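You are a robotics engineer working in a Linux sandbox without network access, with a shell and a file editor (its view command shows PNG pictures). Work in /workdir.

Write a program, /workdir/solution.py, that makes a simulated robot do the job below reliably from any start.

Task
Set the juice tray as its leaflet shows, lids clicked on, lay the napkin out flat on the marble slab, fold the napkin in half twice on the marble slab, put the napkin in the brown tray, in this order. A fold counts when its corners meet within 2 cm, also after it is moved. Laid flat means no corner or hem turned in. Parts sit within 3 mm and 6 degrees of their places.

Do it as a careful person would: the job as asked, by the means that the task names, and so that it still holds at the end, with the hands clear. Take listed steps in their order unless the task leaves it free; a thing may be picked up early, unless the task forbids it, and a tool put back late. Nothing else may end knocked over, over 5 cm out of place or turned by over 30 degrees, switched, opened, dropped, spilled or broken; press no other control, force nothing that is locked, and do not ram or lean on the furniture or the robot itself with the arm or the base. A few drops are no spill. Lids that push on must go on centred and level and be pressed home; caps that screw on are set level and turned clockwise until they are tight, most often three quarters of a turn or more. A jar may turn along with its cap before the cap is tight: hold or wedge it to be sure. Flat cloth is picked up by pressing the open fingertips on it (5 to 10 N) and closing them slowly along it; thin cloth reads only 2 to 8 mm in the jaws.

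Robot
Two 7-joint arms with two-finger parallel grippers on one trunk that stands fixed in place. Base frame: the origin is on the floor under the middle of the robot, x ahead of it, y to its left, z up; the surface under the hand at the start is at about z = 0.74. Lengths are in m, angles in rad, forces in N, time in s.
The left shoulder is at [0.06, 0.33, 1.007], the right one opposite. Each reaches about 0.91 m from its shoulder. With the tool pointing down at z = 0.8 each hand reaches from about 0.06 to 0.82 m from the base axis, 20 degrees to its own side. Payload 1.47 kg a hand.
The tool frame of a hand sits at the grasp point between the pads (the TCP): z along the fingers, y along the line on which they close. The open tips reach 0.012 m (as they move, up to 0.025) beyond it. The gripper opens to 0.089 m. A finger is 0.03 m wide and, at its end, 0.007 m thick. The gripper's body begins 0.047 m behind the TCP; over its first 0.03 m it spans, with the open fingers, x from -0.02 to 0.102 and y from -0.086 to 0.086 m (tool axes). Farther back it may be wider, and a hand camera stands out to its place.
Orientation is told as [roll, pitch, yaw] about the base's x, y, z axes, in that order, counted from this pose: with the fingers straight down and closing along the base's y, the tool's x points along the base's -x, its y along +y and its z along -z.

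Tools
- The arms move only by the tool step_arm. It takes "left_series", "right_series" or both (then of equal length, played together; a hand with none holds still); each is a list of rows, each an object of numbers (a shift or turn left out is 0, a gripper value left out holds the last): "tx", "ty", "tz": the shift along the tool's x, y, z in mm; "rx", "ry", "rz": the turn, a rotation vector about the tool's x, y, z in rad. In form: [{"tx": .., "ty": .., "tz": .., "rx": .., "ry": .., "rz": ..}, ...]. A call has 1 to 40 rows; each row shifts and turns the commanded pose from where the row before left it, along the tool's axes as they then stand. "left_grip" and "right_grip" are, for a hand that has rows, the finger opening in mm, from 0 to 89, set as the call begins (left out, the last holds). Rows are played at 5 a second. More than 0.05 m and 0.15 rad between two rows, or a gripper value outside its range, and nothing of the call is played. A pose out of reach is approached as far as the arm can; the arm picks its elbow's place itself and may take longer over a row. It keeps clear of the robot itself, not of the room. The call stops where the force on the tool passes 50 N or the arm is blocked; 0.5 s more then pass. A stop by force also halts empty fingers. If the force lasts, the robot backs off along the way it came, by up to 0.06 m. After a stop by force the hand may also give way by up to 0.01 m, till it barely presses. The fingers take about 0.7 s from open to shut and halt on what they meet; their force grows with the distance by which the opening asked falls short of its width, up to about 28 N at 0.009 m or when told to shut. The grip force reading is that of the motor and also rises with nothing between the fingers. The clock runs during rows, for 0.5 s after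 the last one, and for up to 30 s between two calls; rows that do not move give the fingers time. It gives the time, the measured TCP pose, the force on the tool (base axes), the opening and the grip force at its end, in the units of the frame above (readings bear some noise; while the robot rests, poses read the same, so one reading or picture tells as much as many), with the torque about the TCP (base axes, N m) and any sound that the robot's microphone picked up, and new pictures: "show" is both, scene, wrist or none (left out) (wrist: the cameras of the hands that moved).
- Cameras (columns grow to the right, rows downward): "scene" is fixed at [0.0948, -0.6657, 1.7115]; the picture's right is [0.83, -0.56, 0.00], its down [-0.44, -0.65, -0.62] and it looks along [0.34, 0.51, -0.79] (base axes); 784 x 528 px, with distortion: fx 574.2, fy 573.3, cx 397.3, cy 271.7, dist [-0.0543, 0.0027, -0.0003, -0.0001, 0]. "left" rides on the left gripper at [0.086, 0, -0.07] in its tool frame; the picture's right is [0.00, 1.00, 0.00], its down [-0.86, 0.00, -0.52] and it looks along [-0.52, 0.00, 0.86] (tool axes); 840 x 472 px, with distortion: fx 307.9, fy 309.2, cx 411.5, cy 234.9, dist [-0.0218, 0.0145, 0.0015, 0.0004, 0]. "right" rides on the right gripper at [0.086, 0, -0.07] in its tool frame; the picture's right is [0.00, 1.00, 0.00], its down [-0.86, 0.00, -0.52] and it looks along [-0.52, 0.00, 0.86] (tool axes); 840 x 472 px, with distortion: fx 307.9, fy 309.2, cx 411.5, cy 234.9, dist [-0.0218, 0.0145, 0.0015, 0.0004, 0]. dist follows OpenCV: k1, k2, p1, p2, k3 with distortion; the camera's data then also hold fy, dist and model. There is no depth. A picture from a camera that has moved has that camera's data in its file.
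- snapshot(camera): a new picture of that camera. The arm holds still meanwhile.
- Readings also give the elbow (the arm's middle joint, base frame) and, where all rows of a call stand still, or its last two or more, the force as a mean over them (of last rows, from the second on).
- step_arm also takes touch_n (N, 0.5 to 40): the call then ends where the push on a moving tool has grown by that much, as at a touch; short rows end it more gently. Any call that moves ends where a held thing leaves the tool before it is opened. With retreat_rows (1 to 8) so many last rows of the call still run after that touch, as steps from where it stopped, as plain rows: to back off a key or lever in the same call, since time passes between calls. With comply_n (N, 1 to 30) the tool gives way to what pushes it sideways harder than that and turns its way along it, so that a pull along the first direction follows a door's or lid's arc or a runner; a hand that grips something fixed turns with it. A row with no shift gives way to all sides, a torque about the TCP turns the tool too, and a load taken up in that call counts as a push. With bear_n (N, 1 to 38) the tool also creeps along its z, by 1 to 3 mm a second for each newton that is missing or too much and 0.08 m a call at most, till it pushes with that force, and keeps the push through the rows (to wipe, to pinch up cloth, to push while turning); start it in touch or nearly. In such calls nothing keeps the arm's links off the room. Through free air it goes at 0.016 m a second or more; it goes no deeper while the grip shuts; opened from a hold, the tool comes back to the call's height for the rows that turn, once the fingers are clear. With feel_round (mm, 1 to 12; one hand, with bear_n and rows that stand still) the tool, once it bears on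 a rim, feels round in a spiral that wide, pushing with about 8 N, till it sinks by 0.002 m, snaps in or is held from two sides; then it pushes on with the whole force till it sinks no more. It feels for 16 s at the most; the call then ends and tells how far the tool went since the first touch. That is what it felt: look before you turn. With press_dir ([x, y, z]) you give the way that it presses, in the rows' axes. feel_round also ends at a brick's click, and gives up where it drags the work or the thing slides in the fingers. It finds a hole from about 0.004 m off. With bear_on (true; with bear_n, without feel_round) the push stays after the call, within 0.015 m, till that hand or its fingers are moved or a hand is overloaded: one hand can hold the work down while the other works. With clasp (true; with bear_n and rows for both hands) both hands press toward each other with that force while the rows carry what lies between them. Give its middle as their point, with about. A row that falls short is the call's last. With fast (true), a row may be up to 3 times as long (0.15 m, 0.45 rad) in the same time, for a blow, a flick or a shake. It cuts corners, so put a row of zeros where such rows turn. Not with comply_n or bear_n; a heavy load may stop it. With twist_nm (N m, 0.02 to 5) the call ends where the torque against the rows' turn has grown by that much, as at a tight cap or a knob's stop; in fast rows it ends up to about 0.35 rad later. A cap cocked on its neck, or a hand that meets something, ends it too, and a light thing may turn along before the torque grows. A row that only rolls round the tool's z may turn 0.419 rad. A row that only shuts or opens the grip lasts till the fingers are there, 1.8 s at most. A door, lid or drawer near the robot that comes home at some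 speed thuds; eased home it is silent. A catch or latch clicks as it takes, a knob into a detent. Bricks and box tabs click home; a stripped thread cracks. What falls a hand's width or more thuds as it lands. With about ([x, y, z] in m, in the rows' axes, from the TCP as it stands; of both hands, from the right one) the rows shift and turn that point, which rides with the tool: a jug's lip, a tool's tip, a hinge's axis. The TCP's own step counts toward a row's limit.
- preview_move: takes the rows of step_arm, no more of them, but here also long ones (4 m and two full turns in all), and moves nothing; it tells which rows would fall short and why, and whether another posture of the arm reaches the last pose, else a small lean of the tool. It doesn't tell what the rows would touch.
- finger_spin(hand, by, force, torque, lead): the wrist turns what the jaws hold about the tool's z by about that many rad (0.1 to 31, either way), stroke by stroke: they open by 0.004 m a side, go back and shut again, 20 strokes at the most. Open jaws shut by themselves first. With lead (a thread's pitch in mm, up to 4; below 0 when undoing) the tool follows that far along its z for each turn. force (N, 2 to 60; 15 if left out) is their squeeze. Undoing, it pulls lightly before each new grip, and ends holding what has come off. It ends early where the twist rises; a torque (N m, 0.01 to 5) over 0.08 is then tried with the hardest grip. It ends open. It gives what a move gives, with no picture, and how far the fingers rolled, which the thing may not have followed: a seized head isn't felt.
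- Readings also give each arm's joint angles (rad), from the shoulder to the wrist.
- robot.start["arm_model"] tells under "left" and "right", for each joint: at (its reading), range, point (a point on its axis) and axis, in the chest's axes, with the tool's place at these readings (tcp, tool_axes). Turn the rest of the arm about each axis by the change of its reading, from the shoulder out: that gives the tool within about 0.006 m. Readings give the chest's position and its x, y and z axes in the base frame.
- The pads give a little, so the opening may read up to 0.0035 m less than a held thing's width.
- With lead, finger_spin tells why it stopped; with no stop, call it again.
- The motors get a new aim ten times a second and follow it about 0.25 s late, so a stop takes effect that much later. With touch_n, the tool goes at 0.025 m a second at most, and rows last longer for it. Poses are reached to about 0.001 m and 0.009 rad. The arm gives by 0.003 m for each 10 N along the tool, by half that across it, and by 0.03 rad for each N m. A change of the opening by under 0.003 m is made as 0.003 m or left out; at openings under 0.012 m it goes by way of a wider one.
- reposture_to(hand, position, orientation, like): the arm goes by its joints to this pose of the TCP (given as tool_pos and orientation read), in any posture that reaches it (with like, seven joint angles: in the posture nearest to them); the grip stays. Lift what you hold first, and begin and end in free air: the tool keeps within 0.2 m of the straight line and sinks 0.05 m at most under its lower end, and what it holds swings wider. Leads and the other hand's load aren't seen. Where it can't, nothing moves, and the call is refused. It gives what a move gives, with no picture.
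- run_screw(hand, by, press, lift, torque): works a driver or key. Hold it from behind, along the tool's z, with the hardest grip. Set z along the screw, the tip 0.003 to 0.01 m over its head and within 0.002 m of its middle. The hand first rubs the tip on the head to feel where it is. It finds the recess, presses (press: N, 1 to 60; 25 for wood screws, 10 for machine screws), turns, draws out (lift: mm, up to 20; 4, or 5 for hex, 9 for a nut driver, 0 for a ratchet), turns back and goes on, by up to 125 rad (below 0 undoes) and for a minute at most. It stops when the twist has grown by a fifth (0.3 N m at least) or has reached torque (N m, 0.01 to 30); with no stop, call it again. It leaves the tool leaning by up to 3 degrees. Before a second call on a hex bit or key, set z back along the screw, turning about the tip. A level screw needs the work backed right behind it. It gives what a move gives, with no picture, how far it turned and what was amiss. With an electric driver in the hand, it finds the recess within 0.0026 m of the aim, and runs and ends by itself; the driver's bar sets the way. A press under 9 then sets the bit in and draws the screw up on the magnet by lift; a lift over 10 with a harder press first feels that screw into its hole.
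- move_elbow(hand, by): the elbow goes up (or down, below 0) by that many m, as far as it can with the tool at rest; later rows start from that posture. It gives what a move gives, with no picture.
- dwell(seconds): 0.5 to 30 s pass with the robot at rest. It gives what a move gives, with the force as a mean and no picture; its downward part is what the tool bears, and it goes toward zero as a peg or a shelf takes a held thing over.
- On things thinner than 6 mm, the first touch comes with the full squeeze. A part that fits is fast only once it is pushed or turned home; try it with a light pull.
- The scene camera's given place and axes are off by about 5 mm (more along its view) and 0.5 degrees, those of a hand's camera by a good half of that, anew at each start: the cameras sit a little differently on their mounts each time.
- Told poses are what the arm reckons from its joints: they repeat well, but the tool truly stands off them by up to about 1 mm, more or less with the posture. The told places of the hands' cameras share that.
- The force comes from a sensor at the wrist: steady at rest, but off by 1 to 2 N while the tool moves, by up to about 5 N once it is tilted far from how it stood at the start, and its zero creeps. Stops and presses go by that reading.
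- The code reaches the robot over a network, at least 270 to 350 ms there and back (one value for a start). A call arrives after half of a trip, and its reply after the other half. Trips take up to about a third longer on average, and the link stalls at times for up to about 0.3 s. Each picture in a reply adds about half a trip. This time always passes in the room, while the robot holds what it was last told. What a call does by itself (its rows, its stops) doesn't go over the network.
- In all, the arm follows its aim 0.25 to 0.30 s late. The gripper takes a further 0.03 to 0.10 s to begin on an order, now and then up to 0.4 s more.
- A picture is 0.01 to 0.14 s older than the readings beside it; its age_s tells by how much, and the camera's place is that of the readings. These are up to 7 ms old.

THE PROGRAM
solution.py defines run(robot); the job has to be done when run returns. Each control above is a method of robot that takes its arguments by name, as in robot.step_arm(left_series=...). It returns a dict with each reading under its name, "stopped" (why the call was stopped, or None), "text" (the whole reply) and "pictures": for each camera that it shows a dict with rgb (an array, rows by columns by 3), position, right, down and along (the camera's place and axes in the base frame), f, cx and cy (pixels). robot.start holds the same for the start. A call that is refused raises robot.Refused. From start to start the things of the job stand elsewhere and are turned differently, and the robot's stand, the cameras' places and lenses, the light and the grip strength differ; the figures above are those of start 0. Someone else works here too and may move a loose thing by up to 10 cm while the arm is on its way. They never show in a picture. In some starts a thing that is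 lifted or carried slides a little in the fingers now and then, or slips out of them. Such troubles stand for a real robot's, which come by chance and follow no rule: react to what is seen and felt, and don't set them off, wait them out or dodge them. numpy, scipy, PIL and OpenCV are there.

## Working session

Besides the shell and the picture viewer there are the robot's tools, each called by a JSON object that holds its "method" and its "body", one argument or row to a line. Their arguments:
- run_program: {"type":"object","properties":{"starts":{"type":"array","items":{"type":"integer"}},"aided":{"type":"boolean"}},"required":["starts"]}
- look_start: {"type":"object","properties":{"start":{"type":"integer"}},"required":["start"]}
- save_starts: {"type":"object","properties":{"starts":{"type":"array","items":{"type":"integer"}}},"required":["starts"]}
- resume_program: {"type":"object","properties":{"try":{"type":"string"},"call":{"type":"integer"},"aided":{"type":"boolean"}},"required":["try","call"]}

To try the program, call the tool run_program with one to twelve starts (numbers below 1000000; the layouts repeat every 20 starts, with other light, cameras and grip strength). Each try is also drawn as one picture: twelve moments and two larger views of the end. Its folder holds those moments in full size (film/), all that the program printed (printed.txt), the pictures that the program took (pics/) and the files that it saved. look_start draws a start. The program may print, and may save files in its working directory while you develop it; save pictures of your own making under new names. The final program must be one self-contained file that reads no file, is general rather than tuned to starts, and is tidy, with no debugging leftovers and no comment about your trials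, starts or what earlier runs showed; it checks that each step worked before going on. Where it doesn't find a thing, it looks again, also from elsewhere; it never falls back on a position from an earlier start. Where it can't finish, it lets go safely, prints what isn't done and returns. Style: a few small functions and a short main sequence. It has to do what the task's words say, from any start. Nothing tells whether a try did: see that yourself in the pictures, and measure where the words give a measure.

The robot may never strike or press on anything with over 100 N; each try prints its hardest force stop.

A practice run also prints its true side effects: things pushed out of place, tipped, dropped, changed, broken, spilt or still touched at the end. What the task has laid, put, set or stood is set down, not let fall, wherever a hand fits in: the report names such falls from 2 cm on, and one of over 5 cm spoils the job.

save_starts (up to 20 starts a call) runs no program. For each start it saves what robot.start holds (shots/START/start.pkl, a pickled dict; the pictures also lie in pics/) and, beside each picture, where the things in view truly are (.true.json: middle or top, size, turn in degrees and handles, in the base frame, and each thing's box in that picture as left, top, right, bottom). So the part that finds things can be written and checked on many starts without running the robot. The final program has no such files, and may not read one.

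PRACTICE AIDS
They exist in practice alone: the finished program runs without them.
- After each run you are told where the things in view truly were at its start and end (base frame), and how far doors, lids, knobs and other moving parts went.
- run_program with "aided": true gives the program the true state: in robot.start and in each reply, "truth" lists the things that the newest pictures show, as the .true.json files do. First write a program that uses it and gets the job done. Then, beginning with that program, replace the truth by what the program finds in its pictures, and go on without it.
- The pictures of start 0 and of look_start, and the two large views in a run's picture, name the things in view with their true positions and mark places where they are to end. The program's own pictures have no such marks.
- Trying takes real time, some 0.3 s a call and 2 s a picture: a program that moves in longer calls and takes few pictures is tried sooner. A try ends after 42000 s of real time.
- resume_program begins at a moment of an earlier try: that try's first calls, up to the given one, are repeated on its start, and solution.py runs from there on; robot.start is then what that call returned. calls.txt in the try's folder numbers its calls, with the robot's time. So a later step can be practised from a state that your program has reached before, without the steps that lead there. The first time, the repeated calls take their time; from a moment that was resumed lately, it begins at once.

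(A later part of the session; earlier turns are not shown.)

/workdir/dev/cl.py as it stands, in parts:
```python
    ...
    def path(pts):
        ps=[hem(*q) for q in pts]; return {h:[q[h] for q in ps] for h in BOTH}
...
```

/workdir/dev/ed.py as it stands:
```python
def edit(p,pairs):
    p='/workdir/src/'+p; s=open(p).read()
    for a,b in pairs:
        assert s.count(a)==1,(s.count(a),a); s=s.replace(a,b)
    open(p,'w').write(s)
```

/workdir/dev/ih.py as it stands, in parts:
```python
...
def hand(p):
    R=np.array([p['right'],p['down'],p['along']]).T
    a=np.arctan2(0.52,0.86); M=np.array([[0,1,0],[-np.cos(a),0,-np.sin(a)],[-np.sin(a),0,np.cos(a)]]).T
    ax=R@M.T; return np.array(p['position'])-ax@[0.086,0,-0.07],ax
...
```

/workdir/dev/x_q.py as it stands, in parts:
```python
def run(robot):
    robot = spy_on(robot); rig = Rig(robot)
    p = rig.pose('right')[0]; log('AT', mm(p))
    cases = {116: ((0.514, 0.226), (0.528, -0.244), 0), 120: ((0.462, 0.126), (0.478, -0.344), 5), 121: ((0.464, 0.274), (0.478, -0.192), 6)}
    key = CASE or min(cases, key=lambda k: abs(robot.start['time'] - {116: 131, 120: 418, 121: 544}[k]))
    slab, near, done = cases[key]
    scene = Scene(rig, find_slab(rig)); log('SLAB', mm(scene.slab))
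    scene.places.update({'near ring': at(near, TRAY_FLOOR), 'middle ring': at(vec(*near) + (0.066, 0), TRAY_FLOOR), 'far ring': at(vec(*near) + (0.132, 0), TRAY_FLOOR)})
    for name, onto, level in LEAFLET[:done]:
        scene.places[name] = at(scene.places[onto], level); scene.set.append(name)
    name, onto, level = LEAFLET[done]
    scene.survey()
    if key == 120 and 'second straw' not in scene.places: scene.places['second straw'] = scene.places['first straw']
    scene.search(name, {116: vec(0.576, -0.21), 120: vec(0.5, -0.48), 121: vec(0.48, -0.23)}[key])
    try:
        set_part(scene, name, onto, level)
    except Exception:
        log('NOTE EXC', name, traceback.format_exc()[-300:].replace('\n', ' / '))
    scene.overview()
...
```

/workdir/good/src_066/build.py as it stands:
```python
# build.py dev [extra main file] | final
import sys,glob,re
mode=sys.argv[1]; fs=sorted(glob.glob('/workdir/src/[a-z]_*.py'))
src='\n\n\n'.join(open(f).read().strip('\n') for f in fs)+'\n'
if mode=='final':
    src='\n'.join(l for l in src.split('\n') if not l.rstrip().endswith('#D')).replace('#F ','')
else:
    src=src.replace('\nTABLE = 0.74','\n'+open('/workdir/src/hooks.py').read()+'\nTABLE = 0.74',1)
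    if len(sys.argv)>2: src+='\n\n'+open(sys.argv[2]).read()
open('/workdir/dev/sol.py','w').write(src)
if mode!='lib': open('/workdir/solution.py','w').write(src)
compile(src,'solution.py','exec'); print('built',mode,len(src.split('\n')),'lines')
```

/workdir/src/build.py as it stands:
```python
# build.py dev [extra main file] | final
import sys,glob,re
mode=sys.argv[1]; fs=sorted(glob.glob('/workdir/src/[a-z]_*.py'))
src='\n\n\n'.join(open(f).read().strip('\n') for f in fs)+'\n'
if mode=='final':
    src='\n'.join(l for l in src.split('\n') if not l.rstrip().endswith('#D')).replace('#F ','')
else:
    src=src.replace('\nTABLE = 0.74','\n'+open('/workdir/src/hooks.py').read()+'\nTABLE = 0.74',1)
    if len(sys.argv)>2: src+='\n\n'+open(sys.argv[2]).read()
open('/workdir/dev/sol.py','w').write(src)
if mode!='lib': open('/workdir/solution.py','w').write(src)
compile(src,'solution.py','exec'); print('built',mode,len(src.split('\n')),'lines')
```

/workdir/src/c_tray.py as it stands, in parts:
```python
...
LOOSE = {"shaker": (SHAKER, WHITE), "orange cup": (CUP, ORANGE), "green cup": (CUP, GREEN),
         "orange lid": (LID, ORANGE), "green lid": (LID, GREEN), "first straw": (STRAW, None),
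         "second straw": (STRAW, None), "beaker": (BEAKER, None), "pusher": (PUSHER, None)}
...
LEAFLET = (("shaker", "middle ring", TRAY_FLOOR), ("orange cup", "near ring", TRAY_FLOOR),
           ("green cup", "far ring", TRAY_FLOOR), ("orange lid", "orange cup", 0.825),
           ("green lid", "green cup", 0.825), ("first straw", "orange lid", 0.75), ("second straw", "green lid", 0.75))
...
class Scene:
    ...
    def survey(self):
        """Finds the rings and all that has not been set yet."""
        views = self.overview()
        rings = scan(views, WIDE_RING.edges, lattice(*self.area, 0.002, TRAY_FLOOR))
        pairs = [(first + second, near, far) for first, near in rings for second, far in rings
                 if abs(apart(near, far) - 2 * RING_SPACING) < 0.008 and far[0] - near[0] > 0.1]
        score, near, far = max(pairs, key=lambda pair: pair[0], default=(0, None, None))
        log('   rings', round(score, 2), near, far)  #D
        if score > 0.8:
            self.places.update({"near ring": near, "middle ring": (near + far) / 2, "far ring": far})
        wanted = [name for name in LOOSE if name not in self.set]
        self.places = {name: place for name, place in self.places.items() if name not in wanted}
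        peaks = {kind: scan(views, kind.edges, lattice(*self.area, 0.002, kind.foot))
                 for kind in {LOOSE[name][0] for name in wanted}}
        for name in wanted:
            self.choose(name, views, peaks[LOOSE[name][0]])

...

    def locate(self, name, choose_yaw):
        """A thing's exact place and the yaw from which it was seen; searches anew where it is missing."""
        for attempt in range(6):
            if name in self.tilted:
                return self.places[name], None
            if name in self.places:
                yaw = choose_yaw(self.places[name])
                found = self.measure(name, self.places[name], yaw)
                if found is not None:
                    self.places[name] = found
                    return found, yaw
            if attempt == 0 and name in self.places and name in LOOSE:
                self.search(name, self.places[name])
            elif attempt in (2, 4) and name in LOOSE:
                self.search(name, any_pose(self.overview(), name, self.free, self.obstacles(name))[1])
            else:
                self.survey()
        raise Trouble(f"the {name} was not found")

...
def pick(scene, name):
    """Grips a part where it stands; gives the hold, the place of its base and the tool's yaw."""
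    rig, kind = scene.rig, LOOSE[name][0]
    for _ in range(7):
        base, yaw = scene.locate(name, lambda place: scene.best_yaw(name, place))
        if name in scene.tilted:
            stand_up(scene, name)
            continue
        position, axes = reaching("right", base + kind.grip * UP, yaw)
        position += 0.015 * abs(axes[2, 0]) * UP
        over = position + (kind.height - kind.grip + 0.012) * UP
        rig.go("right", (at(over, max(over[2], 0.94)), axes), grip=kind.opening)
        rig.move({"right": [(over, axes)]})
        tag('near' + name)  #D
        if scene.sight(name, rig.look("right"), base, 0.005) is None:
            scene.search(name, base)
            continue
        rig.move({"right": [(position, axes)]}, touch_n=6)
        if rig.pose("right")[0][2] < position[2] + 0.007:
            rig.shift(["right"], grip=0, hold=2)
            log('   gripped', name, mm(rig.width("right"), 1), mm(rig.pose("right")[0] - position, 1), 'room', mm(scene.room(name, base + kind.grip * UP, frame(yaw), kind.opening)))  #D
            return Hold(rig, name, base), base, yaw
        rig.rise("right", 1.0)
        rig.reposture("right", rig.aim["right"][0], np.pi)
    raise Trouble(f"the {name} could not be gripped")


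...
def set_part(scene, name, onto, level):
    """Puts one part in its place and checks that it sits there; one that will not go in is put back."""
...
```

```bash
cd /workdir && for s in 072_start116 073_start121 074_start120; do echo == $s; grep  "NOTE\|SLIPPED\|SET\|stopped\|REFUSED\|choose.*straw" runs/$s/log.txt | cut -c1-150 | tail -30; done
```

```text
== 072_start116
   choose first straw 0.53 [620,-382,748] err[0,-2] [0.29 0.43]
   choose second straw 0.43 [576,-384,748] err[0,-1] [0.27 0.29]
NOTE any 0.86 [576,-209,761] tilt 90 true[576,-208,761] t90
NOTE fallen grip [1,5,5] w 36 lean 0
NOTE lost
NOTE any 0.83 [576,-208,761] tilt 90 true[576,-207,761] t90
NOTE fallen grip [0,0,0] w 54 lean 0
NOTE put swing 0.0 [0,-2,-11] [0.2 0.7 0. ] [261,-146,1128] [ 0.7  1.   0.3  1.2 -0.3  1.  -0.6]
NOTE fallen grip [-1,1,2] w 30 lean 0.5
NOTE put swing 1.07 [0,1,-10] [0.5 1.  0.3] [306,-215,1128] [ 0.4  1.   0.3  1.4  1.1  1.  -2.2]
   SET shaker True [-1.7,-0.3] true[595,-242,773] t0
== 073_start121
   choose second straw 0.32 [458,-238,748] err[-23,-2] [0.23 0.23]
NOTE any 0.75 [481,-236,762] tilt 82 true[481,-236,761] t81
NOTE fallen grip [0,-1,83] w 30 lean 0
NOTE lost
NOTE any 0.78 [482,-236,762] tilt 99 true[481,-236,761] t81
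NOTE fallen grip [0,0,9] w 30 lean 0
NOTE lost
NOTE any 0.78 [482,-236,762] tilt 81 true[481,-235,761] t81
NOTE fallen grip [1,0,81] w 30 lean 0
NOTE lost
NOTE any 0.78 [482,-236,761] tilt 99 true[481,-235,761] t81
NOTE fallen grip [1,0,41] w 30 lean 0
NOTE lost
NOTE any 0.81 [482,-236,761] tilt 99 true[481,-235,761] t81
NOTE fallen grip [1,0,76] w 29 lean 0
NOTE lost
NOTE any 0.76 [480,-236,763] tilt 97 true[481,-235,761] t81
NOTE fallen grip [0,0,1] w 8 lean 0
NOTE put swing 0.13 [1,1,-11] [0.2 0.5 0. ] [217,-135,1169] [ 0.8  0.8  0.3  1.5 -0.4  0.8  1.2]
NOTE fallen grip [0,0,2] w 7 lean 0.0
NOTE put swing 1.56 [0,0,-16] [-3.7  3.1  0.3] [324,-221,1089] [ 0.3  1.1  0.4  1.3  1.3  1.4 -2.4]
NOTE any 0.54 [405,307,745] tilt 91 true[400,306,745] t90
NOTE fallen grip [1,0,6] w 0 lean 0
NOTE lost
NOTE any 0.57 [404,309,747] tilt 90 true[400,307,745] t90
NOTE EXC second straw ^^^^^^^^^^^ /   File "solution.py", line 997, in set_part /     hold, base, first_yaw = pick(scene, name) /                     
== 074_start120
   choose first straw 0.5 [524,-466,748] err[-1,0] [0.26 0.27]
   choose second straw 0.27 [734,-582,748] err[223,-83] [0.25 0.26]
NOTE any 0.54 [511,-499,750] tilt 85 true[511,-499,751] t96
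NOTE fallen grip [0,0,104] w 30 lean 0
NOTE lost
NOTE any 0.53 [512,-499,750] tilt 84 true[512,-499,751] t96
NOTE fallen grip [0,0,97] w 30 lean 0
NOTE lost
NOTE any 0.55 [523,-498,750] tilt 95 true[523,-498,751] t95
NOTE fallen grip [0,0,73] w 30 lean 0
NOTE lost
NOTE any 0.53 [523,-498,750] tilt 96 true[523,-498,751] t95
NOTE fallen grip [0,0,87] w 29 lean 0
NOTE lost
NOTE any 0.61 [535,-496,751] tilt 95 true[535,-496,751] t95
NOTE fallen grip [0,0,73] w 30 lean 0
NOTE lost
NOTE any 0.58 [535,-496,751] tilt 95 true[535,-496,751] t95
NOTE fallen grip [1,0,102] w 30 lean 0
NOTE lost
NOTE any 0.6 [545,-496,750] tilt 85 true[545,-496,750] t95
NOTE fallen grip [1,0,143] w 30 lean 0
NOTE lost
NOTE any 0.6 [545,-496,751] tilt 94 true[545,-496,750] t95
NOTE EXC first straw ^^^^^^^^^^^^ /   File "solution.py", line 997, in set_part /     hold, base, first_yaw = pick(scene, name) /                     
```

```bash
cd /workdir && cat > /tmp/e3.py <<'EOF'
import sys; sys.path.insert(0,'/workdir/dev')
from ed import edit
edit('c_tray.py',[
('''    def locate(self, name, choose_yaw):
        """A thing's exact place and the yaw from which it was seen; searches anew where it is missing."""
        for attempt in range(6):
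            if name in self.tilted:
''','''    def swap_straws(self):
        """Lets a standing straw go first where the other has fallen, which makes room for the hand."""
        first, second = "first straw", "second straw"
        if first in self.tilted and second in self.places and second not in self.tilted:
            self.places[first], self.places[second] = self.places[second], self.places[first]
            self.tilted[second] = self.tilted.pop(first)

    def locate(self, name, choose_yaw):
        """A thing's exact place and the yaw from which it was seen; searches anew where it is missing."""
        for attempt in range(6):
            self.swap_straws()
            if name in self.tilted:
'''),
('''    for _ in range(7):
        base, yaw = scene.locate''','''    for _ in range(10):
        base, yaw = scene.locate'''),
])
edit('../dev/x_q.py',[
('''        set_part(scene, name, onto, level)
''','''        for name, onto, level in LEAFLET[done:]: set_part(scene, name, onto, level)
'''),
("""    if key == 120 and 'second straw' not in scene.places: scene.places['second straw'] = scene.places['first straw']
""","""    if key == 120: scene.places['second straw'] = scene.places.pop('first straw')
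""")])
EOF
python /tmp/e3.py && python src/build.py dev dev/x_q.py
```

```text
built dev 1541 lines
```

{"method": "resume_program", "body": {
  "try": "068_start120",
  "call": 223,
  "aided": true
}}

```text
start 120: the program ran to its end; ended at 773 s after 152 calls; force stops 0; side effects: none; picture: runs/075_start120/film.png
truly, at the start (base frame, m): white spice shaker middle [0.586, -0.488, 0.767], turned -118.0 degrees; green juice cup middle [0.37, -0.088, 0.782], turned 124.0 degrees; steel straw middle [0.481, -0.467, 0.82], turned -89.0 degrees; orange juice cup middle [0.328, -0.184, 0.782], turned -84.0 degrees; steel straw middle [0.525, -0.466, 0.82], turned -89.0 degrees; green cup lid middle [0.36, -0.432, 0.754], turned -97.0 degrees; orange cup lid middle [0.386, -0.344, 0.754], turned 5.0 degrees; napkin middle [0.685, 0.177, 0.759], its own corners [[0.785, 0.207, 0.744], [0.773, 0.114, 0.741], [0.644, 0.035, 0.741], [0.612, 0.262, 0.741]], 40% lying open; marble slab top [0.465, 0.125, 0.74], turned -90.0 degrees; brown tray top [0.545, -0.185, 0.746], turned -90.0 degrees; clear shot beaker middle [0.355, -0.607, 0.767], turned -90.0 degrees; clear juicing bowl middle [0.38, -0.75, 0.767], turned -90.0 degrees; black pulp beaker middle [0.355, -0.522, 0.767], turned -90.0 degrees; orange shaft seal middle [0.455, -0.635, 0.746], turned -90.0 degrees; green froth sieve middle [0.44, -0.555, 0.752], turned -90.0 degrees; white wiper cage middle [0.37, -0.905, 0.771], turned -70.0 degrees
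truly, at the end (base frame, m): white spice shaker middle [0.546, -0.342, 0.773], turned -126.0 degrees; green juice cup middle [0.611, -0.344, 0.788], turned 85.0 degrees; steel straw middle [0.612, -0.343, 0.822], turned 19.0 degrees; orange juice cup middle [0.479, -0.341, 0.788], turned -102.0 degrees; steel straw middle [0.479, -0.342, 0.822], turned -82.0 degrees; green cup lid middle [0.611, -0.344, 0.839], turned 10.0 degrees; orange cup lid middle [0.479, -0.341, 0.839], turned 148.0 degrees; napkin middle [0.685, 0.177, 0.759], its own corners [[0.785, 0.207, 0.744], [0.773, 0.114, 0.741], [0.644, 0.035, 0.741], [0.612, 0.262, 0.741]], 40% lying open; marble slab top [0.465, 0.125, 0.74], turned -90.0 degrees; brown tray top [0.547, -0.185, 0.746], turned -90.0 degrees; brown tray middle [0.546, -0.24, 0.751], turned -90.0 degrees; steel straw holder middle [0.498, -0.469, 0.762], turned -90.0 degrees; leaflet middle [0.806, -0.286, 0.873], turned -89.0 degrees; black pulp beaker middle [0.355, -0.522, 0.767], turned -90.0 degrees; green pusher middle [0.523, -0.563, 0.781], turned -92.0 degrees; green froth sieve middle [0.44, -0.555, 0.752], turned -90.0 degrees
```

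```bash
cd /workdir && for s in 075_start120; do echo == $s; grep  "NOTE\|SLIPPED\|SET\|stopped\|REFUSED\|choose.*straw" runs/$s/log.txt | cut -c1-150 | tail -30; done
```

```text
== 075_start120
   choose first straw 0.54 [524,-466,748] err[-1,0] [0.26 0.27]
   choose second straw 0.27 [732,-582,748] err[221,-83] [0.25 0.26]
NOTE any 0.5 [510,-500,750] tilt 85 true[511,-499,751] t96
   SET first straw True [1.1,0.1] true[479,-342,822] t0
NOTE fallen grip [0,-1,37] w 30 lean 0
NOTE lost
NOTE any 0.52 [511,-499,751] tilt 84 true[511,-499,751] t96
NOTE fallen grip [0,0,34] w 30 lean 0
NOTE lost
NOTE any 0.53 [510,-498,750] tilt 94 true[511,-499,751] t96
NOTE fallen grip [0,0,2] w 8 lean 0
NOTE put swing -0.07 [-1,0,-12] [-0.5  0.6  0.7] [226,-176,1201] [ 0.7  0.7  0.1  1.7 -0.   0.8  0.9]
NOTE fallen grip [0,-1,0] w 8 lean 0.0
NOTE put swing 1.57 [0,0,-13] [-0.1  0.3  1.5] [313,-272,1153] [ 0.2  0.9  0.2  1.7  1.4  1.5 -2.6]
   SET second straw True [0.4,0.8] true[612,-343,822] t0
```

```bash
cd /workdir && cat > /tmp/e4.py <<'EOF'
import sys; sys.path.insert(0,'/workdir/dev')
from ed import edit
edit('c_tray.py',[
('''wanted = [name for name in LOOSE if name not in self.set]''','''wanted = [name for name in LOOSE if name not in self.set and name not in self.tilted]'''),
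])
EOF
python /tmp/e4.py && python src/build.py final && python -m pyflakes solution.py 2>&1 | head; grep -n "#D\|#F\|log(\|tag(\|truth\|open(" solution.py; awk 'length>135' solution.py | wc -l; wc -l solution.py; cp solution.py good/sol_076.py; rm -rf good/src_076; cp -r src good/src_076
```

```text
built final 1371 lines
python3.13: No module named pyflakes
253:        smooth = cv2.GaussianBlur(np.log(self.rgb.astype(np.float32) + 25), (0, 0), 0.8)
324:    grey = np.log(top.mean(-1))
391:    pale = np.nan_to_num(np.clip((np.log(top[..., 2] / top[..., 0]) + 0.35) / 0.25, -1, 1))
441:    red, green, blue = np.moveaxis(np.log(colours), -1, 0)
940:        self.blueness = np.log(self.top[..., 2] / self.top[..., 0]) * view.shows(pixels)
978:        shading = ndimage.gaussian_gradient_magnitude(np.log(self.top[..., 2]), 1.5)
0
1370 solution.py
```

{"method": "run_program", "body": {
  "starts": [124,125,126,127,128,129,130,131,132,133,134,135]
}}

```text
start 124: the program ran to its end; ended at 1014 s after 484 calls; force stops 0; side effects: none; picture: runs/076_start124/film.png
truly, at the start (base frame, m): white spice shaker middle [0.335, -0.13, 0.767], turned -156.0 degrees; green juice cup middle [0.336, 0.022, 0.782], turned 125.0 degrees; steel straw middle [0.505, -0.371, 0.82], turned -63.0 degrees; orange juice cup middle [0.308, -0.255, 0.782], turned 179.0 degrees; steel straw middle [0.544, -0.351, 0.82], turned -63.0 degrees; green cup lid middle [0.352, -0.345, 0.754], turned -109.0 degrees; orange cup lid middle [0.385, -0.253, 0.754], turned -102.0 degrees; napkin middle [0.6, 0.241, 0.759], its own corners [[0.69, 0.269, 0.758], [0.707, 0.205, 0.741], [0.58, 0.111, 0.756], [0.558, 0.313, 0.761]], 34% lying open; marble slab top [0.465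, 0.225, 0.74], turned -90.0 degrees; brown tray top [0.545, -0.085, 0.746], turned -90.0 degrees; brown tray middle [0.545, -0.14, 0.751], turned -90.0 degrees; steel straw holder middle [0.525, -0.361, 0.762], turned -63.0 degrees; black pulp beaker middle [0.355, -0.422, 0.767], turned -90.0 degrees; green froth sieve middle [0.44, -0.455, 0.752], turned -90.0 degrees; green pusher middle [0.52, -0.46, 0.781], turned -90.0 degrees; clear shot beaker middle [0.355, -0.507, 0.767], turned -90.0 degrees
truly, at the end (base frame, m): white spice shaker middle [0.547, -0.241, 0.773], turned 149.0 degrees; green juice cup middle [0.61, -0.242, 0.788], turned 83.0 degrees; steel straw middle [0.611, -0.242, 0.823], turned -56.0 degrees; orange juice cup middle [0.479, -0.243, 0.788], turned 174.0 degrees; steel straw middle [0.478, -0.242, 0.822], turned 36.0 degrees; green cup lid middle [0.61, -0.242, 0.839], turned 160.0 degrees; orange cup lid middle [0.479, -0.243, 0.839], turned 103.0 degrees; napkin middle [0.543, -0.08, 0.749], its own corners [[0.481, -0.013, 0.747], [0.484, -0.011, 0.746], [0.476, -0.022, 0.758], [0.477, -0.015, 0.747]], 27% lying open; marble slab top [0.465, 0.225, 0.74], turned -90.0 degrees; brown tray top [0.545, -0.085, 0.746], turned -90.0 degrees; clear shot beaker middle [0.355, -0.507, 0.767], turned -90.0 degrees; black pulp beaker middle [0.355, -0.422, 0.767], turned -90.0 degrees; clear juicing bowl middle [0.38, -0.65, 0.767], turned -90.0 degrees; green froth sieve middle [0.44, -0.455, 0.752], turned -90.0 degrees; orange shaft seal middle [0.455, -0.535, 0.746], turned -90.0 degrees; green pusher middle [0.52, -0.46, 0.781], turned -90.0 degrees
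The green lid slipped out of the fingers.
The tray is set and the folded napkin lies in it.

start 125: the program ran to its end; ended at 572 s after 239 calls; force stops 0; side effects: jt lid orange on the floor; picture: runs/076_start125/film.png
truly, at the start (base frame, m): white spice shaker middle [0.465, -0.314, 0.767], turned 37.0 degrees; green juice cup middle [0.388, 0.086, 0.783], turned -8.0 degrees; steel straw middle [0.527, -0.324, 0.82], turned -87.0 degrees; orange juice cup middle [0.345, -0.016, 0.782], turned 60.0 degrees; steel straw middle [0.571, -0.321, 0.82], turned -87.0 degrees; green cup lid middle [0.356, -0.298, 0.754], turned 89.0 degrees; orange cup lid middle [0.373, -0.116, 0.754], turned -103.0 degrees; napkin middle [0.665, 0.306, 0.759], its own corners [[0.735, 0.372, 0.741], [0.776, 0.311, 0.741], [0.656, 0.164, 0.776], [0.558, 0.367, 0.741]], 39% lying open; marble slab top [0.465, 0.275, 0.74], turned -90.0 degrees; brown tray top [0.545, -0.035, 0.746], turned -90.0 degrees; brown tray middle [0.545, -0.09, 0.751], turned -90.0 degrees; steel straw holder middle [0.549, -0.322, 0.762], turned -87.0 degrees; black pulp beaker middle [0.355, -0.372, 0.767], turned -90.0 degrees; green pusher middle [0.52, -0.41, 0.781], turned -90.0 degrees; green froth sieve middle [0.44, -0.405, 0.752], turned -90.0 degrees; clear shot beaker middle [0.355, -0.457, 0.767], turned -90.0 degrees
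truly, at the end (base frame, m): white spice shaker middle [0.546, -0.192, 0.773], turned -118.0 degrees; green juice cup middle [0.611, -0.191, 0.788], turned -47.0 degrees; steel straw middle [0.527, -0.324, 0.82], turned -87.0 degrees; orange juice cup middle [0.479, -0.192, 0.788], turned 31.0 degrees; steel straw middle [0.571, -0.321, 0.82], turned -87.0 degrees; green cup lid middle [0.356, -0.298, 0.754], turned 89.0 degrees; napkin middle [0.665, 0.306, 0.759], its own corners [[0.735, 0.372, 0.741], [0.776, 0.311, 0.741], [0.656, 0.164, 0.776], [0.558, 0.367, 0.741]], 39% lying open; marble slab top [0.465, 0.275, 0.74], turned -90.0 degrees; brown tray top [0.545, -0.035, 0.746], turned -90.0 degrees; clear shot beaker middle [0.355, -0.457, 0.767], turned -90.0 degrees; clear juicing bowl middle [0.38, -0.6, 0.767], turned -90.0 degrees; black pulp beaker middle [0.355, -0.372, 0.767], turned -90.0 degrees; orange shaft seal middle [0.455, -0.485, 0.746], turned -90.0 degrees; green froth sieve middle [0.44, -0.405, 0.752], turned -90.0 degrees; green pusher middle [0.52, -0.41, 0.781], turned -90.0 degrees; red feed hopper middle [0.615, -0.425, 0.76], turned -90.0 degrees
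The orange lid slipped out of the fingers.
Not finished: the orange lid was not found. Any steps after that one are not done either.

start 126: the program ran to its end; ended at 940 s after 443 calls; force stops 0; side effects: none; picture: runs/076_start126/film.png
truly, at the start (base frame, m): white spice shaker middle [0.387, -0.349, 0.767], turned -137.0 degrees; green juice cup middle [0.298, 0.041, 0.783], turned 108.0 degrees; steel straw middle [0.494, -0.344, 0.82], turned -109.0 degrees; orange juice cup middle [0.289, -0.081, 0.782], turned -117.0 degrees; steel straw middle [0.536, -0.358, 0.82], turned -109.0 degrees; green cup lid middle [0.294, -0.329, 0.754], turned -140.0 degrees; orange cup lid middle [0.327, -0.218, 0.754], turned 178.0 degrees; napkin middle [0.586, 0.253, 0.759], its own corners [[0.686, 0.294, 0.741], [0.66, 0.211, 0.741], [0.531, 0.123, 0.742], [0.516, 0.345, 0.741]], 35% lying open; marble slab top [0.415, 0.225, 0.74], turned -90.0 degrees; brown tray top [0.495, -0.085, 0.746], turned -90.0 degrees; brown tray middle [0.495, -0.14, 0.751], turned -90.0 degrees; steel straw holder middle [0.515, -0.351, 0.762], turned -109.0 degrees; green pusher middle [0.47, -0.46, 0.781], turned -90.0 degrees; black pulp beaker middle [0.305, -0.422, 0.767], turned -90.0 degrees; green froth sieve middle [0.39, -0.455, 0.752], turned -90.0 degrees; leaflet middle [0.763, -0.162, 0.873], turned -101.0 degrees
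truly, at the end (base frame, m): white spice shaker middle [0.496, -0.243, 0.773], turned 127.0 degrees; green juice cup middle [0.561, -0.242, 0.788], turned 62.0 degrees; steel straw middle [0.561, -0.243, 0.823], turned -96.0 degrees; orange juice cup middle [0.428, -0.242, 0.788], turned 145.0 degrees; steel straw middle [0.428, -0.243, 0.823], turned -70.0 degrees; green cup lid middle [0.561, -0.242, 0.839], turned -62.0 degrees; orange cup lid middle [0.428, -0.242, 0.839], turned 35.0 degrees; napkin middle [0.496, -0.086, 0.749], its own corners [[0.43, -0.02, 0.748], [0.431, -0.022, 0.747], [0.434, -0.022, 0.747], [0.433, -0.023, 0.75]], 27% lying open; marble slab top [0.415, 0.225, 0.74], turned -90.0 degrees; brown tray top [0.495, -0.085, 0.746], turned -90.0 degrees; clear shot beaker middle [0.305, -0.507, 0.767], turned -90.0 degrees; black pulp beaker middle [0.305, -0.422, 0.767], turned -90.0 degrees; green froth sieve middle [0.39, -0.455, 0.752], turned -90.0 degrees; orange shaft seal middle [0.405, -0.535, 0.746], turned -90.0 degrees; green pusher middle [0.47, -0.46, 0.781], turned -90.0 degrees; clear juicing bowl middle [0.33, -0.65, 0.767], turned -90.0 degrees
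The shaker slipped out of the fingers.
The orange cup slipped out of the fingers.
The tray is set and the folded napkin lies in it.

start 127: the program ran to its end; ended at 717 s after 361 calls; force stops 0; side effects: none; picture: runs/076_start127/film.png
truly, at the start (base frame, m): white spice shaker middle [0.487, -0.423, 0.767], turned 169.0 degrees; green juice cup middle [0.209, -0.042, 0.782], turned 42.0 degrees; steel straw middle [0.387, -0.398, 0.82], turned -82.0 degrees; orange juice cup middle [0.252, -0.136, 0.782], turned -69.0 degrees; steel straw middle [0.431, -0.392, 0.82], turned -82.0 degrees; green cup lid middle [0.287, -0.329, 0.754], turned -74.0 degrees; orange cup lid middle [0.235, -0.245, 0.754], turned -88.0 degrees; napkin middle [0.519, 0.201, 0.755], its own corners [[0.593, 0.254, 0.757], [0.625, 0.206, 0.741], [0.556, 0.066, 0.747], [0.391, 0.229, 0.741]], 41% lying open; marble slab top [0.365, 0.175, 0.74], turned -90.0 degrees; brown tray top [0.445, -0.135, 0.746], turned -90.0 degrees; steel straw holder middle [0.409, -0.395, 0.762], turned -82.0 degrees; brown tray middle [0.445, -0.19, 0.751], turned -90.0 degrees; green pusher middle [0.42, -0.51, 0.781], turned -90.0 degrees; black pulp beaker middle [0.255, -0.472, 0.767], turned -90.0 degrees; green froth sieve middle [0.34, -0.505, 0.752], turned -90.0 degrees; red feed hopper middle [0.515, -0.525, 0.76], turned -90.0 degrees
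truly, at the end (base frame, m): white spice shaker middle [0.445, -0.291, 0.773], turned -113.0 degrees; green juice cup middle [0.51, -0.293, 0.788], turned -14.0 degrees; steel straw middle [0.509, -0.293, 0.823], turned -68.0 degrees; orange juice cup middle [0.379, -0.292, 0.788], turned -62.0 degrees; steel straw middle [0.378, -0.292, 0.823], turned -90.0 degrees; green cup lid middle [0.51, -0.293, 0.839], turned -74.0 degrees; orange cup lid middle [0.379, -0.292, 0.839], turned -110.0 degrees; napkin middle [0.443, -0.133, 0.749], its own corners [[0.377, -0.069, 0.748], [0.376, -0.07, 0.747], [0.378, -0.069, 0.747], [0.38, -0.073, 0.749]], 27% lying open; marble slab top [0.365, 0.175, 0.74], turned -90.0 degrees; brown tray top [0.445, -0.135, 0.746], turned -90.0 degrees; green pusher middle [0.42, -0.51, 0.781], turned -90.0 degrees; green froth sieve middle [0.34, -0.505, 0.752], turned -90.0 degrees; clear shot beaker middle [0.255, -0.557, 0.767], turned -90.0 degrees; black pulp beaker middle [0.255, -0.472, 0.767], turned -90.0 degrees; orange shaft seal middle [0.355, -0.585, 0.746], turned -90.0 degrees; steel straw holder middle [0.409, -0.395, 0.762], turned -82.0 degrees
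The tray is set and the folded napkin lies in it.

start 128: the program ran to its end; ended at 691 s after 356 calls; force stops 0; side effects: none; picture: runs/076_start128/film.png
truly, at the start (base frame, m): white spice shaker middle [0.615, -0.302, 0.767], turned -12.0 degrees; green juice cup middle [0.361, -0.009, 0.782], turned 137.0 degrees; steel straw middle [0.512, -0.303, 0.82], turned -102.0 degrees; orange juice cup middle [0.327, -0.109, 0.782], turned -176.0 degrees; steel straw middle [0.555, -0.312, 0.82], turned -102.0 degrees; green cup lid middle [0.323, -0.262, 0.754], turned 59.0 degrees; orange cup lid middle [0.434, -0.326, 0.754], turned -9.0 degrees; napkin middle [0.651, 0.337, 0.755], its own corners [[0.705, 0.415, 0.751], [0.761, 0.356, 0.741], [0.705, 0.202, 0.741], [0.531, 0.348, 0.741]], 41% lying open; marble slab top [0.465, 0.275, 0.74], turned -90.0 degrees; brown tray top [0.545, -0.035, 0.746], turned -90.0 degrees; brown tray middle [0.545, -0.09, 0.751], turned -90.0 degrees; steel straw holder middle [0.534, -0.308, 0.762], turned -102.0 degrees; green pusher middle [0.52, -0.41, 0.781], turned -90.0 degrees; green froth sieve middle [0.44, -0.405, 0.752], turned -90.0 degrees; black pulp beaker middle [0.355, -0.372, 0.767], turned -90.0 degrees; red feed hopper middle [0.615, -0.425, 0.76], turned -90.0 degrees
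truly, at the end (base frame, m): white spice shaker middle [0.545, -0.192, 0.773], turned 23.0 degrees; green juice cup middle [0.61, -0.192, 0.788], turned 105.0 degrees; steel straw middle [0.477, -0.192, 0.822], turned -80.0 degrees; orange juice cup middle [0.478, -0.191, 0.788], turned -122.0 degrees; steel straw middle [0.61, -0.192, 0.822], turned -91.0 degrees; green cup lid middle [0.61, -0.192, 0.839], turned 104.0 degrees; orange cup lid middle [0.478, -0.191, 0.839], turned 128.0 degrees; napkin middle [0.543, -0.038, 0.749], its own corners [[0.477, 0.028, 0.748], [0.479, 0.025, 0.747], [0.482, 0.028, 0.747], [0.479, 0.025, 0.749]], 27% lying open; marble slab top [0.465, 0.275, 0.74], turned -90.0 degrees; brown tray top [0.545, -0.035, 0.746], turned -90.0 degrees; clear shot beaker middle [0.355, -0.457, 0.767], turned -90.0 degrees; clear juicing bowl middle [0.38, -0.6, 0.767], turned -90.0 degrees; black pulp beaker middle [0.355, -0.372, 0.767], turned -90.0 degrees; orange shaft seal middle [0.455, -0.485, 0.746], turned -90.0 degrees; green froth sieve middle [0.44, -0.405, 0.752], turned -90.0 degrees; green pusher middle [0.52, -0.41, 0.781], turned -90.0 degrees
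The tray is set and the folded napkin lies in it.

start 129: the program ran to its end; ended at 710 s after 341 calls; force stops 0; side effects: none; picture: runs/076_start129/film.png
truly, at the start (base frame, m): white spice shaker middle [0.299, -0.192, 0.767], turned -48.0 degrees; green juice cup middle [0.357, 0.044, 0.783], turned 18.0 degrees; steel straw middle [0.559, -0.375, 0.82], turned -76.0 degrees; orange juice cup middle [0.331, -0.077, 0.782], turned -60.0 degrees; steel straw middle [0.602, -0.364, 0.82], turned -76.0 degrees; green cup lid middle [0.387, -0.289, 0.754], turned -159.0 degrees; orange cup lid middle [0.374, -0.182, 0.754], turned -102.0 degrees; napkin middle [0.702, 0.231, 0.756], its own corners [[0.776, 0.314, 0.741], [0.8, 0.232, 0.741], [0.72, 0.097, 0.747], [0.593, 0.261, 0.742]], 33% lying open; marble slab top [0.465, 0.225, 0.74], turned -90.0 degrees; brown tray top [0.545, -0.085, 0.746], turned -90.0 degrees; brown tray middle [0.545, -0.14, 0.751], turned -90.0 degrees; steel straw holder middle [0.581, -0.369, 0.762], turned -76.0 degrees; leaflet middle [0.831, -0.07, 0.873], turned -97.0 degrees; green pusher middle [0.52, -0.46, 0.781], turned -90.0 degrees; red feed hopper middle [0.615, -0.475, 0.76], turned -90.0 degrees; green froth sieve middle [0.44, -0.455, 0.752], turned -90.0 degrees
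truly, at the end (base frame, m): white spice shaker middle [0.546, -0.242, 0.773], turned -60.0 degrees; green juice cup middle [0.61, -0.241, 0.788], turned -25.0 degrees; steel straw middle [0.478, -0.242, 0.822], turned -89.0 degrees; orange juice cup middle [0.478, -0.242, 0.788], turned -90.0 degrees; steel straw middle [0.609, -0.242, 0.822], turned -63.0 degrees; green cup lid middle [0.61, -0.241, 0.839], turned -20.0 degrees; orange cup lid middle [0.478, -0.242, 0.839], turned 157.0 degrees; napkin middle [0.545, -0.081, 0.749], its own corners [[0.478, -0.015, 0.748], [0.483, -0.017, 0.747], [0.485, -0.014, 0.747], [0.479, -0.022, 0.749]], 26% lying open; marble slab top [0.465, 0.225, 0.74], turned -90.0 degrees; brown tray top [0.545, -0.085, 0.746], turned -90.0 degrees; clear shot beaker middle [0.355, -0.507, 0.767], turned -90.0 degrees; black pulp beaker middle [0.355, -0.422, 0.767], turned -90.0 degrees; clear juicing bowl middle [0.38, -0.65, 0.767], turned -90.0 degrees; green froth sieve middle [0.44, -0.455, 0.752], turned -90.0 degrees; orange shaft seal middle [0.455, -0.535, 0.746], turned -90.0 degrees; green pusher middle [0.52, -0.46, 0.781], turned -90.0 degrees
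The tray is set and the folded napkin lies in it.

start 130: the program ran to its end; ended at 664 s after 342 calls; force stops 0; side effects: none; picture: runs/076_start130/film.png
truly, at the start (base frame, m): white spice shaker middle [0.614, -0.407, 0.767], turned -146.0 degrees; green juice cup middle [0.427, -0.007, 0.783], turned -180.0 degrees; steel straw middle [0.504, -0.43, 0.82], turned -72.0 degrees; orange juice cup middle [0.336, -0.054, 0.782], turned 54.0 degrees; steel straw middle [0.546, -0.416, 0.82], turned -72.0 degrees; green cup lid middle [0.423, -0.333, 0.754], turned -64.0 degrees; orange cup lid middle [0.404, -0.236, 0.754], turned -113.0 degrees; napkin middle [0.723, 0.229, 0.756], its own corners [[0.825, 0.267, 0.741], [0.819, 0.181, 0.742], [0.633, 0.101, 0.769], [0.68, 0.334, 0.741]], 40% lying open; marble slab top [0.515, 0.175, 0.74], turned -90.0 degrees; brown tray top [0.595, -0.135, 0.746], turned -90.0 degrees; black pulp beaker middle [0.405, -0.472, 0.767], turned -90.0 degrees; steel straw holder middle [0.525, -0.423, 0.762], turned -72.0 degrees; brown tray middle [0.595, -0.19, 0.751], turned -90.0 degrees; green froth sieve middle [0.49, -0.505, 0.752], turned -90.0 degrees; green pusher middle [0.57, -0.51, 0.781], turned -90.0 degrees; clear shot beaker middle [0.405, -0.557, 0.767], turned -90.0 degrees
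truly, at the end (base frame, m): white spice shaker middle [0.595, -0.292, 0.773], turned 174.0 degrees; green juice cup middle [0.661, -0.291, 0.788], turned 142.0 degrees; steel straw middle [0.528, -0.292, 0.822], turned -92.0 degrees; orange juice cup middle [0.528, -0.292, 0.788], turned 15.0 degrees; steel straw middle [0.66, -0.291, 0.822], turned -58.0 degrees; green cup lid middle [0.661, -0.291, 0.839], turned 81.0 degrees; orange cup lid middle [0.528, -0.292, 0.839], turned 146.0 degrees; napkin middle [0.595, -0.135, 0.749], its own corners [[0.527, -0.07, 0.749], [0.53, -0.072, 0.748], [0.528, -0.072, 0.747], [0.53, -0.074, 0.75]], 27% lying open; marble slab top [0.515, 0.175, 0.74], turned -90.0 degrees; brown tray top [0.595, -0.135, 0.746], turned -90.0 degrees; clear shot beaker middle [0.405, -0.557, 0.767], turned -90.0 degrees; black pulp beaker middle [0.405, -0.472, 0.767], turned -90.0 degrees; green froth sieve middle [0.49, -0.505, 0.752], turned -90.0 degrees; green pusher middle [0.57, -0.51, 0.781], turned -90.0 degrees; steel straw holder middle [0.525, -0.423, 0.762], turned -72.0 degrees; red feed hopper middle [0.665, -0.525, 0.76], turned -90.0 degrees
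The tray is set and the folded napkin lies in it.

start 131: the program ran to its end; ended at 875 s after 435 calls; force stops 0; side effects: none; picture: runs/076_start131/film.png
truly, at the start (base frame, m): white spice shaker middle [0.728, -0.39, 0.767], turned -52.0 degrees; green juice cup middle [0.361, -0.05, 0.782], turned -85.0 degrees; steel straw middle [0.497, -0.417, 0.82], turned -94.0 degrees; orange juice cup middle [0.378, -0.154, 0.782], turned 97.0 degrees; steel straw middle [0.541, -0.419, 0.82], turned -94.0 degrees; green cup lid middle [0.378, -0.333, 0.754], turned 15.0 degrees; orange cup lid middle [0.353, -0.236, 0.754], turned 167.0 degrees; napkin middle [0.641, 0.227, 0.759], its own corners [[0.735, 0.262, 0.742], [0.711, 0.163, 0.741], [0.564, 0.111, 0.784], [0.581, 0.319, 0.741]], 38% lying open; marble slab top [0.465, 0.175, 0.74], turned -90.0 degrees; brown tray top [0.545, -0.135, 0.746], turned -90.0 degrees; steel straw holder middle [0.519, -0.418, 0.762], turned -94.0 degrees; black pulp beaker middle [0.355, -0.472, 0.767], turned -90.0 degrees; green pusher middle [0.52, -0.51, 0.781], turned -90.0 degrees; green froth sieve middle [0.44, -0.505, 0.752], turned -90.0 degrees; brown tray middle [0.545, -0.19, 0.751], turned -90.0 degrees; clear shot beaker middle [0.355, -0.557, 0.767], turned -90.0 degrees
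truly, at the end (base frame, m): white spice shaker middle [0.545, -0.293, 0.773], turned 92.0 degrees; green juice cup middle [0.61, -0.292, 0.788], turned -124.0 degrees; steel straw middle [0.478, -0.292, 0.822], turned 18.0 degrees; orange juice cup middle [0.478, -0.291, 0.788], turned 37.0 degrees; steel straw middle [0.61, -0.292, 0.822], turned -93.0 degrees; green cup lid middle [0.61, -0.292, 0.839], turned -70.0 degrees; orange cup lid middle [0.478, -0.291, 0.839], turned 165.0 degrees; napkin middle [0.544, -0.132, 0.749], its own corners [[0.481, -0.067, 0.749], [0.48, -0.065, 0.748], [0.484, -0.068, 0.747], [0.482, -0.073, 0.75]], 27% lying open; marble slab top [0.465, 0.175, 0.74], turned -90.0 degrees; brown tray top [0.545, -0.135, 0.746], turned -90.0 degrees; clear shot beaker middle [0.355, -0.557, 0.767], turned -90.0 degrees; black pulp beaker middle [0.355, -0.472, 0.767], turned -90.0 degrees; green froth sieve middle [0.44, -0.505, 0.752], turned -90.0 degrees; orange shaft seal middle [0.455, -0.585, 0.746], turned -90.0 degrees; green pusher middle [0.52, -0.51, 0.781], turned -90.0 degrees; clear juicing bowl middle [0.38, -0.7, 0.767], turned -90.0 degrees
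The orange lid slipped out of the fingers.
The first straw slipped out of the fingers.
The tray is set and the folded napkin lies in it.

start 132: the program ran to its end; ended at 736 s after 357 calls; force stops 0; side effects: none; picture: runs/076_start132/film.png
truly, at the start (base frame, m): white spice shaker middle [0.356, -0.357, 0.767], turned -60.0 degrees; green juice cup middle [0.335, 0.039, 0.783], turned 72.0 degrees; steel straw middle [0.445, -0.33, 0.82], turned -114.0 degrees; orange juice cup middle [0.334, -0.077, 0.782], turned -90.0 degrees; steel straw middle [0.486, -0.348, 0.82], turned -114.0 degrees; green cup lid middle [0.354, -0.274, 0.754], turned -89.0 degrees; orange cup lid middle [0.33, -0.191, 0.754], turned -11.0 degrees; napkin middle [0.638, 0.246, 0.759], its own corners [[0.727, 0.285, 0.742], [0.708, 0.188, 0.741], [0.585, 0.112, 0.763], [0.561, 0.339, 0.741]], 39% lying open; marble slab top [0.465, 0.225, 0.74], turned -90.0 degrees; brown tray top [0.515, -0.064, 0.746], turned -89.0 degrees; steel straw holder middle [0.466, -0.339, 0.762], turned -114.0 degrees; brown tray middle [0.516, -0.119, 0.751], turned -89.0 degrees; green pusher middle [0.52, -0.46, 0.781], turned -90.0 degrees; black pulp beaker middle [0.355, -0.422, 0.767], turned -90.0 degrees; green froth sieve middle [0.44, -0.455, 0.752], turned -90.0 degrees; leaflet middle [0.774, -0.155, 0.873], turned -86.0 degrees
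truly, at the end (base frame, m): white spice shaker middle [0.517, -0.222, 0.773], turned 40.0 degrees; green juice cup middle [0.582, -0.222, 0.788], turned 37.0 degrees; steel straw middle [0.581, -0.223, 0.823], turned -100.0 degrees; orange juice cup middle [0.45, -0.223, 0.788], turned -152.0 degrees; steel straw middle [0.45, -0.224, 0.823], turned -95.0 degrees; green cup lid middle [0.582, -0.222, 0.839], turned 49.0 degrees; orange cup lid middle [0.45, -0.223, 0.839], turned -118.0 degrees; napkin middle [0.522, -0.071, 0.749], its own corners [[0.453, -0.004, 0.748], [0.462, -0.006, 0.747], [0.466, -0.004, 0.747], [0.455, -0.01, 0.749]], 28% lying open; marble slab top [0.465, 0.225, 0.74], turned -90.0 degrees; brown tray top [0.515, -0.065, 0.746], turned -89.0 degrees; clear shot beaker middle [0.355, -0.507, 0.767], turned -90.0 degrees; black pulp beaker middle [0.355, -0.422, 0.767], turned -90.0 degrees; clear juicing bowl middle [0.38, -0.65, 0.767], turned -90.0 degrees; green froth sieve middle [0.44, -0.455, 0.752], turned -90.0 degrees; orange shaft seal middle [0.455, -0.535, 0.746], turned -90.0 degrees; green pusher middle [0.52, -0.46, 0.781], turned -90.0 degrees
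The tray is set and the folded napkin lies in it.

start 133: the program ran to its end; ended at 718 s after 353 calls; force stops 0; side effects: none; picture: runs/076_start133/film.png
truly, at the start (base frame, m): white spice shaker middle [0.44, -0.41, 0.767], turned -24.0 degrees; green juice cup middle [0.353, -0.019, 0.783], turned 37.0 degrees; steel straw middle [0.564, -0.398, 0.82], turned -103.0 degrees; orange juice cup middle [0.343, -0.107, 0.782], turned -97.0 degrees; steel straw middle [0.606, -0.408, 0.82], turned -103.0 degrees; green cup lid middle [0.344, -0.377, 0.754], turned -13.0 degrees; orange cup lid middle [0.351, -0.26, 0.754], turned -86.0 degrees; napkin middle [0.664, 0.198, 0.757], its own corners [[0.756, 0.261, 0.744], [0.77, 0.177, 0.747], [0.667, 0.067, 0.777], [0.562, 0.25, 0.741]], 37% lying open; marble slab top [0.465, 0.175, 0.74], turned -90.0 degrees; brown tray top [0.545, -0.135, 0.746], turned -90.0 degrees; clear shot beaker middle [0.355, -0.557, 0.767], turned -90.0 degrees; clear juicing bowl middle [0.38, -0.7, 0.767], turned -90.0 degrees; black pulp beaker middle [0.355, -0.472, 0.767], turned -90.0 degrees; orange shaft seal middle [0.455, -0.585, 0.746], turned -90.0 degrees; white wiper cage middle [0.37, -0.855, 0.771], turned -70.0 degrees; green froth sieve middle [0.44, -0.505, 0.752], turned -90.0 degrees
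truly, at the end (base frame, m): white spice shaker middle [0.546, -0.293, 0.773], turned -160.0 degrees; green juice cup middle [0.611, -0.291, 0.788], turned -6.0 degrees; steel straw middle [0.478, -0.292, 0.822], turned -67.0 degrees; orange juice cup middle [0.478, -0.293, 0.788], turned -135.0 degrees; steel straw middle [0.61, -0.291, 0.823], turned -87.0 degrees; green cup lid middle [0.611, -0.291, 0.839], turned 67.0 degrees; orange cup lid middle [0.478, -0.293, 0.839], turned -172.0 degrees; napkin middle [0.543, -0.132, 0.749], its own corners [[0.476, -0.065, 0.748], [0.479, -0.068, 0.747], [0.481, -0.066, 0.747], [0.477, -0.073, 0.749]], 27% lying open; marble slab top [0.465, 0.175, 0.74], turned -90.0 degrees; brown tray top [0.545, -0.135, 0.746], turned -90.0 degrees; clear shot beaker middle [0.355, -0.557, 0.767], turned -90.0 degrees; black pulp beaker middle [0.355, -0.472, 0.767], turned -90.0 degrees; green froth sieve middle [0.44, -0.505, 0.752], turned -90.0 degrees; orange shaft seal middle [0.455, -0.585, 0.746], turned -90.0 degrees; green pusher middle [0.52, -0.51, 0.781], turned -90.0 degrees; clear juicing bowl middle [0.38, -0.7, 0.767], turned -90.0 degrees
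The tray is set and the folded napkin lies in it.

start 134: the program ran to its end; ended at 690 s after 354 calls; force stops 0; side effects: none; picture: runs/076_start134/film.png
truly, at the start (base frame, m): white spice shaker middle [0.311, -0.286, 0.767], turned 95.0 degrees; green juice cup middle [0.276, 0.044, 0.782], turned 133.0 degrees; steel straw middle [0.489, -0.339, 0.82], turned -71.0 degrees; orange juice cup middle [0.262, -0.05, 0.782], turned -130.0 degrees; steel straw middle [0.531, -0.325, 0.82], turned -71.0 degrees; green cup lid middle [0.217, -0.261, 0.754], turned -123.0 degrees; orange cup lid middle [0.267, -0.149, 0.754], turned -83.0 degrees; napkin middle [0.585, 0.291, 0.755], its own corners [[0.648, 0.351, 0.779], [0.697, 0.286, 0.741], [0.615, 0.174, 0.766], [0.469, 0.331, 0.741]], 41% lying open; marble slab top [0.365, 0.275, 0.74], turned -90.0 degrees; brown tray top [0.445, -0.035, 0.746], turned -90.0 degrees; brown tray middle [0.445, -0.09, 0.751], turned -90.0 degrees; leaflet middle [0.723, -0.054, 0.873], turned -81.0 degrees; steel straw holder middle [0.51, -0.332, 0.762], turned -71.0 degrees; green pusher middle [0.42, -0.41, 0.781], turned -90.0 degrees; green froth sieve middle [0.34, -0.405, 0.752], turned -90.0 degrees; red feed hopper middle [0.515, -0.425, 0.76], turned -90.0 degrees
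truly, at the end (base frame, m): white spice shaker middle [0.445, -0.192, 0.773], turned 1.0 degrees; green juice cup middle [0.509, -0.192, 0.788], turned 90.0 degrees; steel straw middle [0.379, -0.192, 0.822], turned -84.0 degrees; orange juice cup middle [0.38, -0.191, 0.788], turned 169.0 degrees; steel straw middle [0.509, -0.193, 0.822], turned -54.0 degrees; green cup lid middle [0.509, -0.192, 0.839], turned -149.0 degrees; orange cup lid middle [0.38, -0.191, 0.839], turned 164.0 degrees; napkin middle [0.444, -0.035, 0.749], its own corners [[0.377, 0.031, 0.748], [0.38, 0.027, 0.747], [0.383, 0.029, 0.747], [0.378, 0.028, 0.749]], 27% lying open; marble slab top [0.365, 0.275, 0.74], turned -90.0 degrees; brown tray top [0.445, -0.035, 0.746], turned -90.0 degrees; clear juicing bowl middle [0.28, -0.6, 0.767], turned -90.0 degrees; clear shot beaker middle [0.255, -0.457, 0.767], turned -90.0 degrees; orange shaft seal middle [0.355, -0.485, 0.746], turned -90.0 degrees; green pusher middle [0.42, -0.41, 0.781], turned -90.0 degrees; green froth sieve middle [0.34, -0.405, 0.752], turned -90.0 degrees; red juicer base middle [0.465, -0.635, 0.805], turned -90.0 degrees
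The tray is set and the folded napkin lies in it.

start 135: the program ran to its end; ended at 715 s after 357 calls; force stops 0; side effects: none; picture: runs/076_start135/film.png
truly, at the start (base frame, m): white spice shaker middle [0.505, -0.441, 0.767], turned 113.0 degrees; green juice cup middle [0.383, -0.034, 0.782], turned -99.0 degrees; steel straw middle [0.601, -0.429, 0.82], turned -82.0 degrees; orange juice cup middle [0.399, -0.115, 0.782], turned 3.0 degrees; steel straw middle [0.645, -0.423, 0.82], turned -82.0 degrees; green cup lid middle [0.423, -0.346, 0.754], turned -79.0 degrees; orange cup lid middle [0.414, -0.206, 0.754], turned 169.0 degrees; napkin middle [0.783, 0.226, 0.756], its own corners [[0.875, 0.277, 0.749], [0.891, 0.218, 0.754], [0.746, 0.089, 0.783], [0.693, 0.288, 0.741]], 38% lying open; marble slab top [0.515, 0.175, 0.74], turned -90.0 degrees; brown tray top [0.595, -0.135, 0.746], turned -90.0 degrees; clear shot beaker middle [0.405, -0.557, 0.767], turned -90.0 degrees; clear juicing bowl middle [0.43, -0.7, 0.767], turned -90.0 degrees; black pulp beaker middle [0.405, -0.472, 0.767], turned -90.0 degrees; orange shaft seal middle [0.505, -0.585, 0.746], turned -90.0 degrees; white wiper cage middle [0.42, -0.855, 0.771], turned -70.0 degrees; green froth sieve middle [0.49, -0.505, 0.752], turned -90.0 degrees
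truly, at the end (base frame, m): white spice shaker middle [0.596, -0.291, 0.773], turned -170.0 degrees; green juice cup middle [0.66, -0.292, 0.788], turned -138.0 degrees; steel straw middle [0.527, -0.291, 0.822], turned -90.0 degrees; orange juice cup middle [0.528, -0.291, 0.788], turned -93.0 degrees; steel straw middle [0.66, -0.292, 0.822], turned -71.0 degrees; green cup lid middle [0.66, -0.292, 0.839], turned 46.0 degrees; orange cup lid middle [0.528, -0.291, 0.839], turned 87.0 degrees; napkin middle [0.597, -0.137, 0.749], its own corners [[0.528, -0.07, 0.748], [0.535, -0.072, 0.747], [0.538, -0.072, 0.747], [0.529, -0.076, 0.75]], 27% lying open; marble slab top [0.515, 0.175, 0.74], turned -90.0 degrees; brown tray top [0.595, -0.135, 0.746], turned -90.0 degrees; clear shot beaker middle [0.405, -0.557, 0.767], turned -90.0 degrees; black pulp beaker middle [0.405, -0.472, 0.767], turned -90.0 degrees; green froth sieve middle [0.49, -0.505, 0.752], turned -90.0 degrees; orange shaft seal middle [0.505, -0.585, 0.746], turned -90.0 degrees; green pusher middle [0.57, -0.51, 0.781], turned -90.0 degrees; red feed hopper middle [0.665, -0.525, 0.76], turned -90.0 degrees
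The tray is set and the folded napkin lies in it.
```

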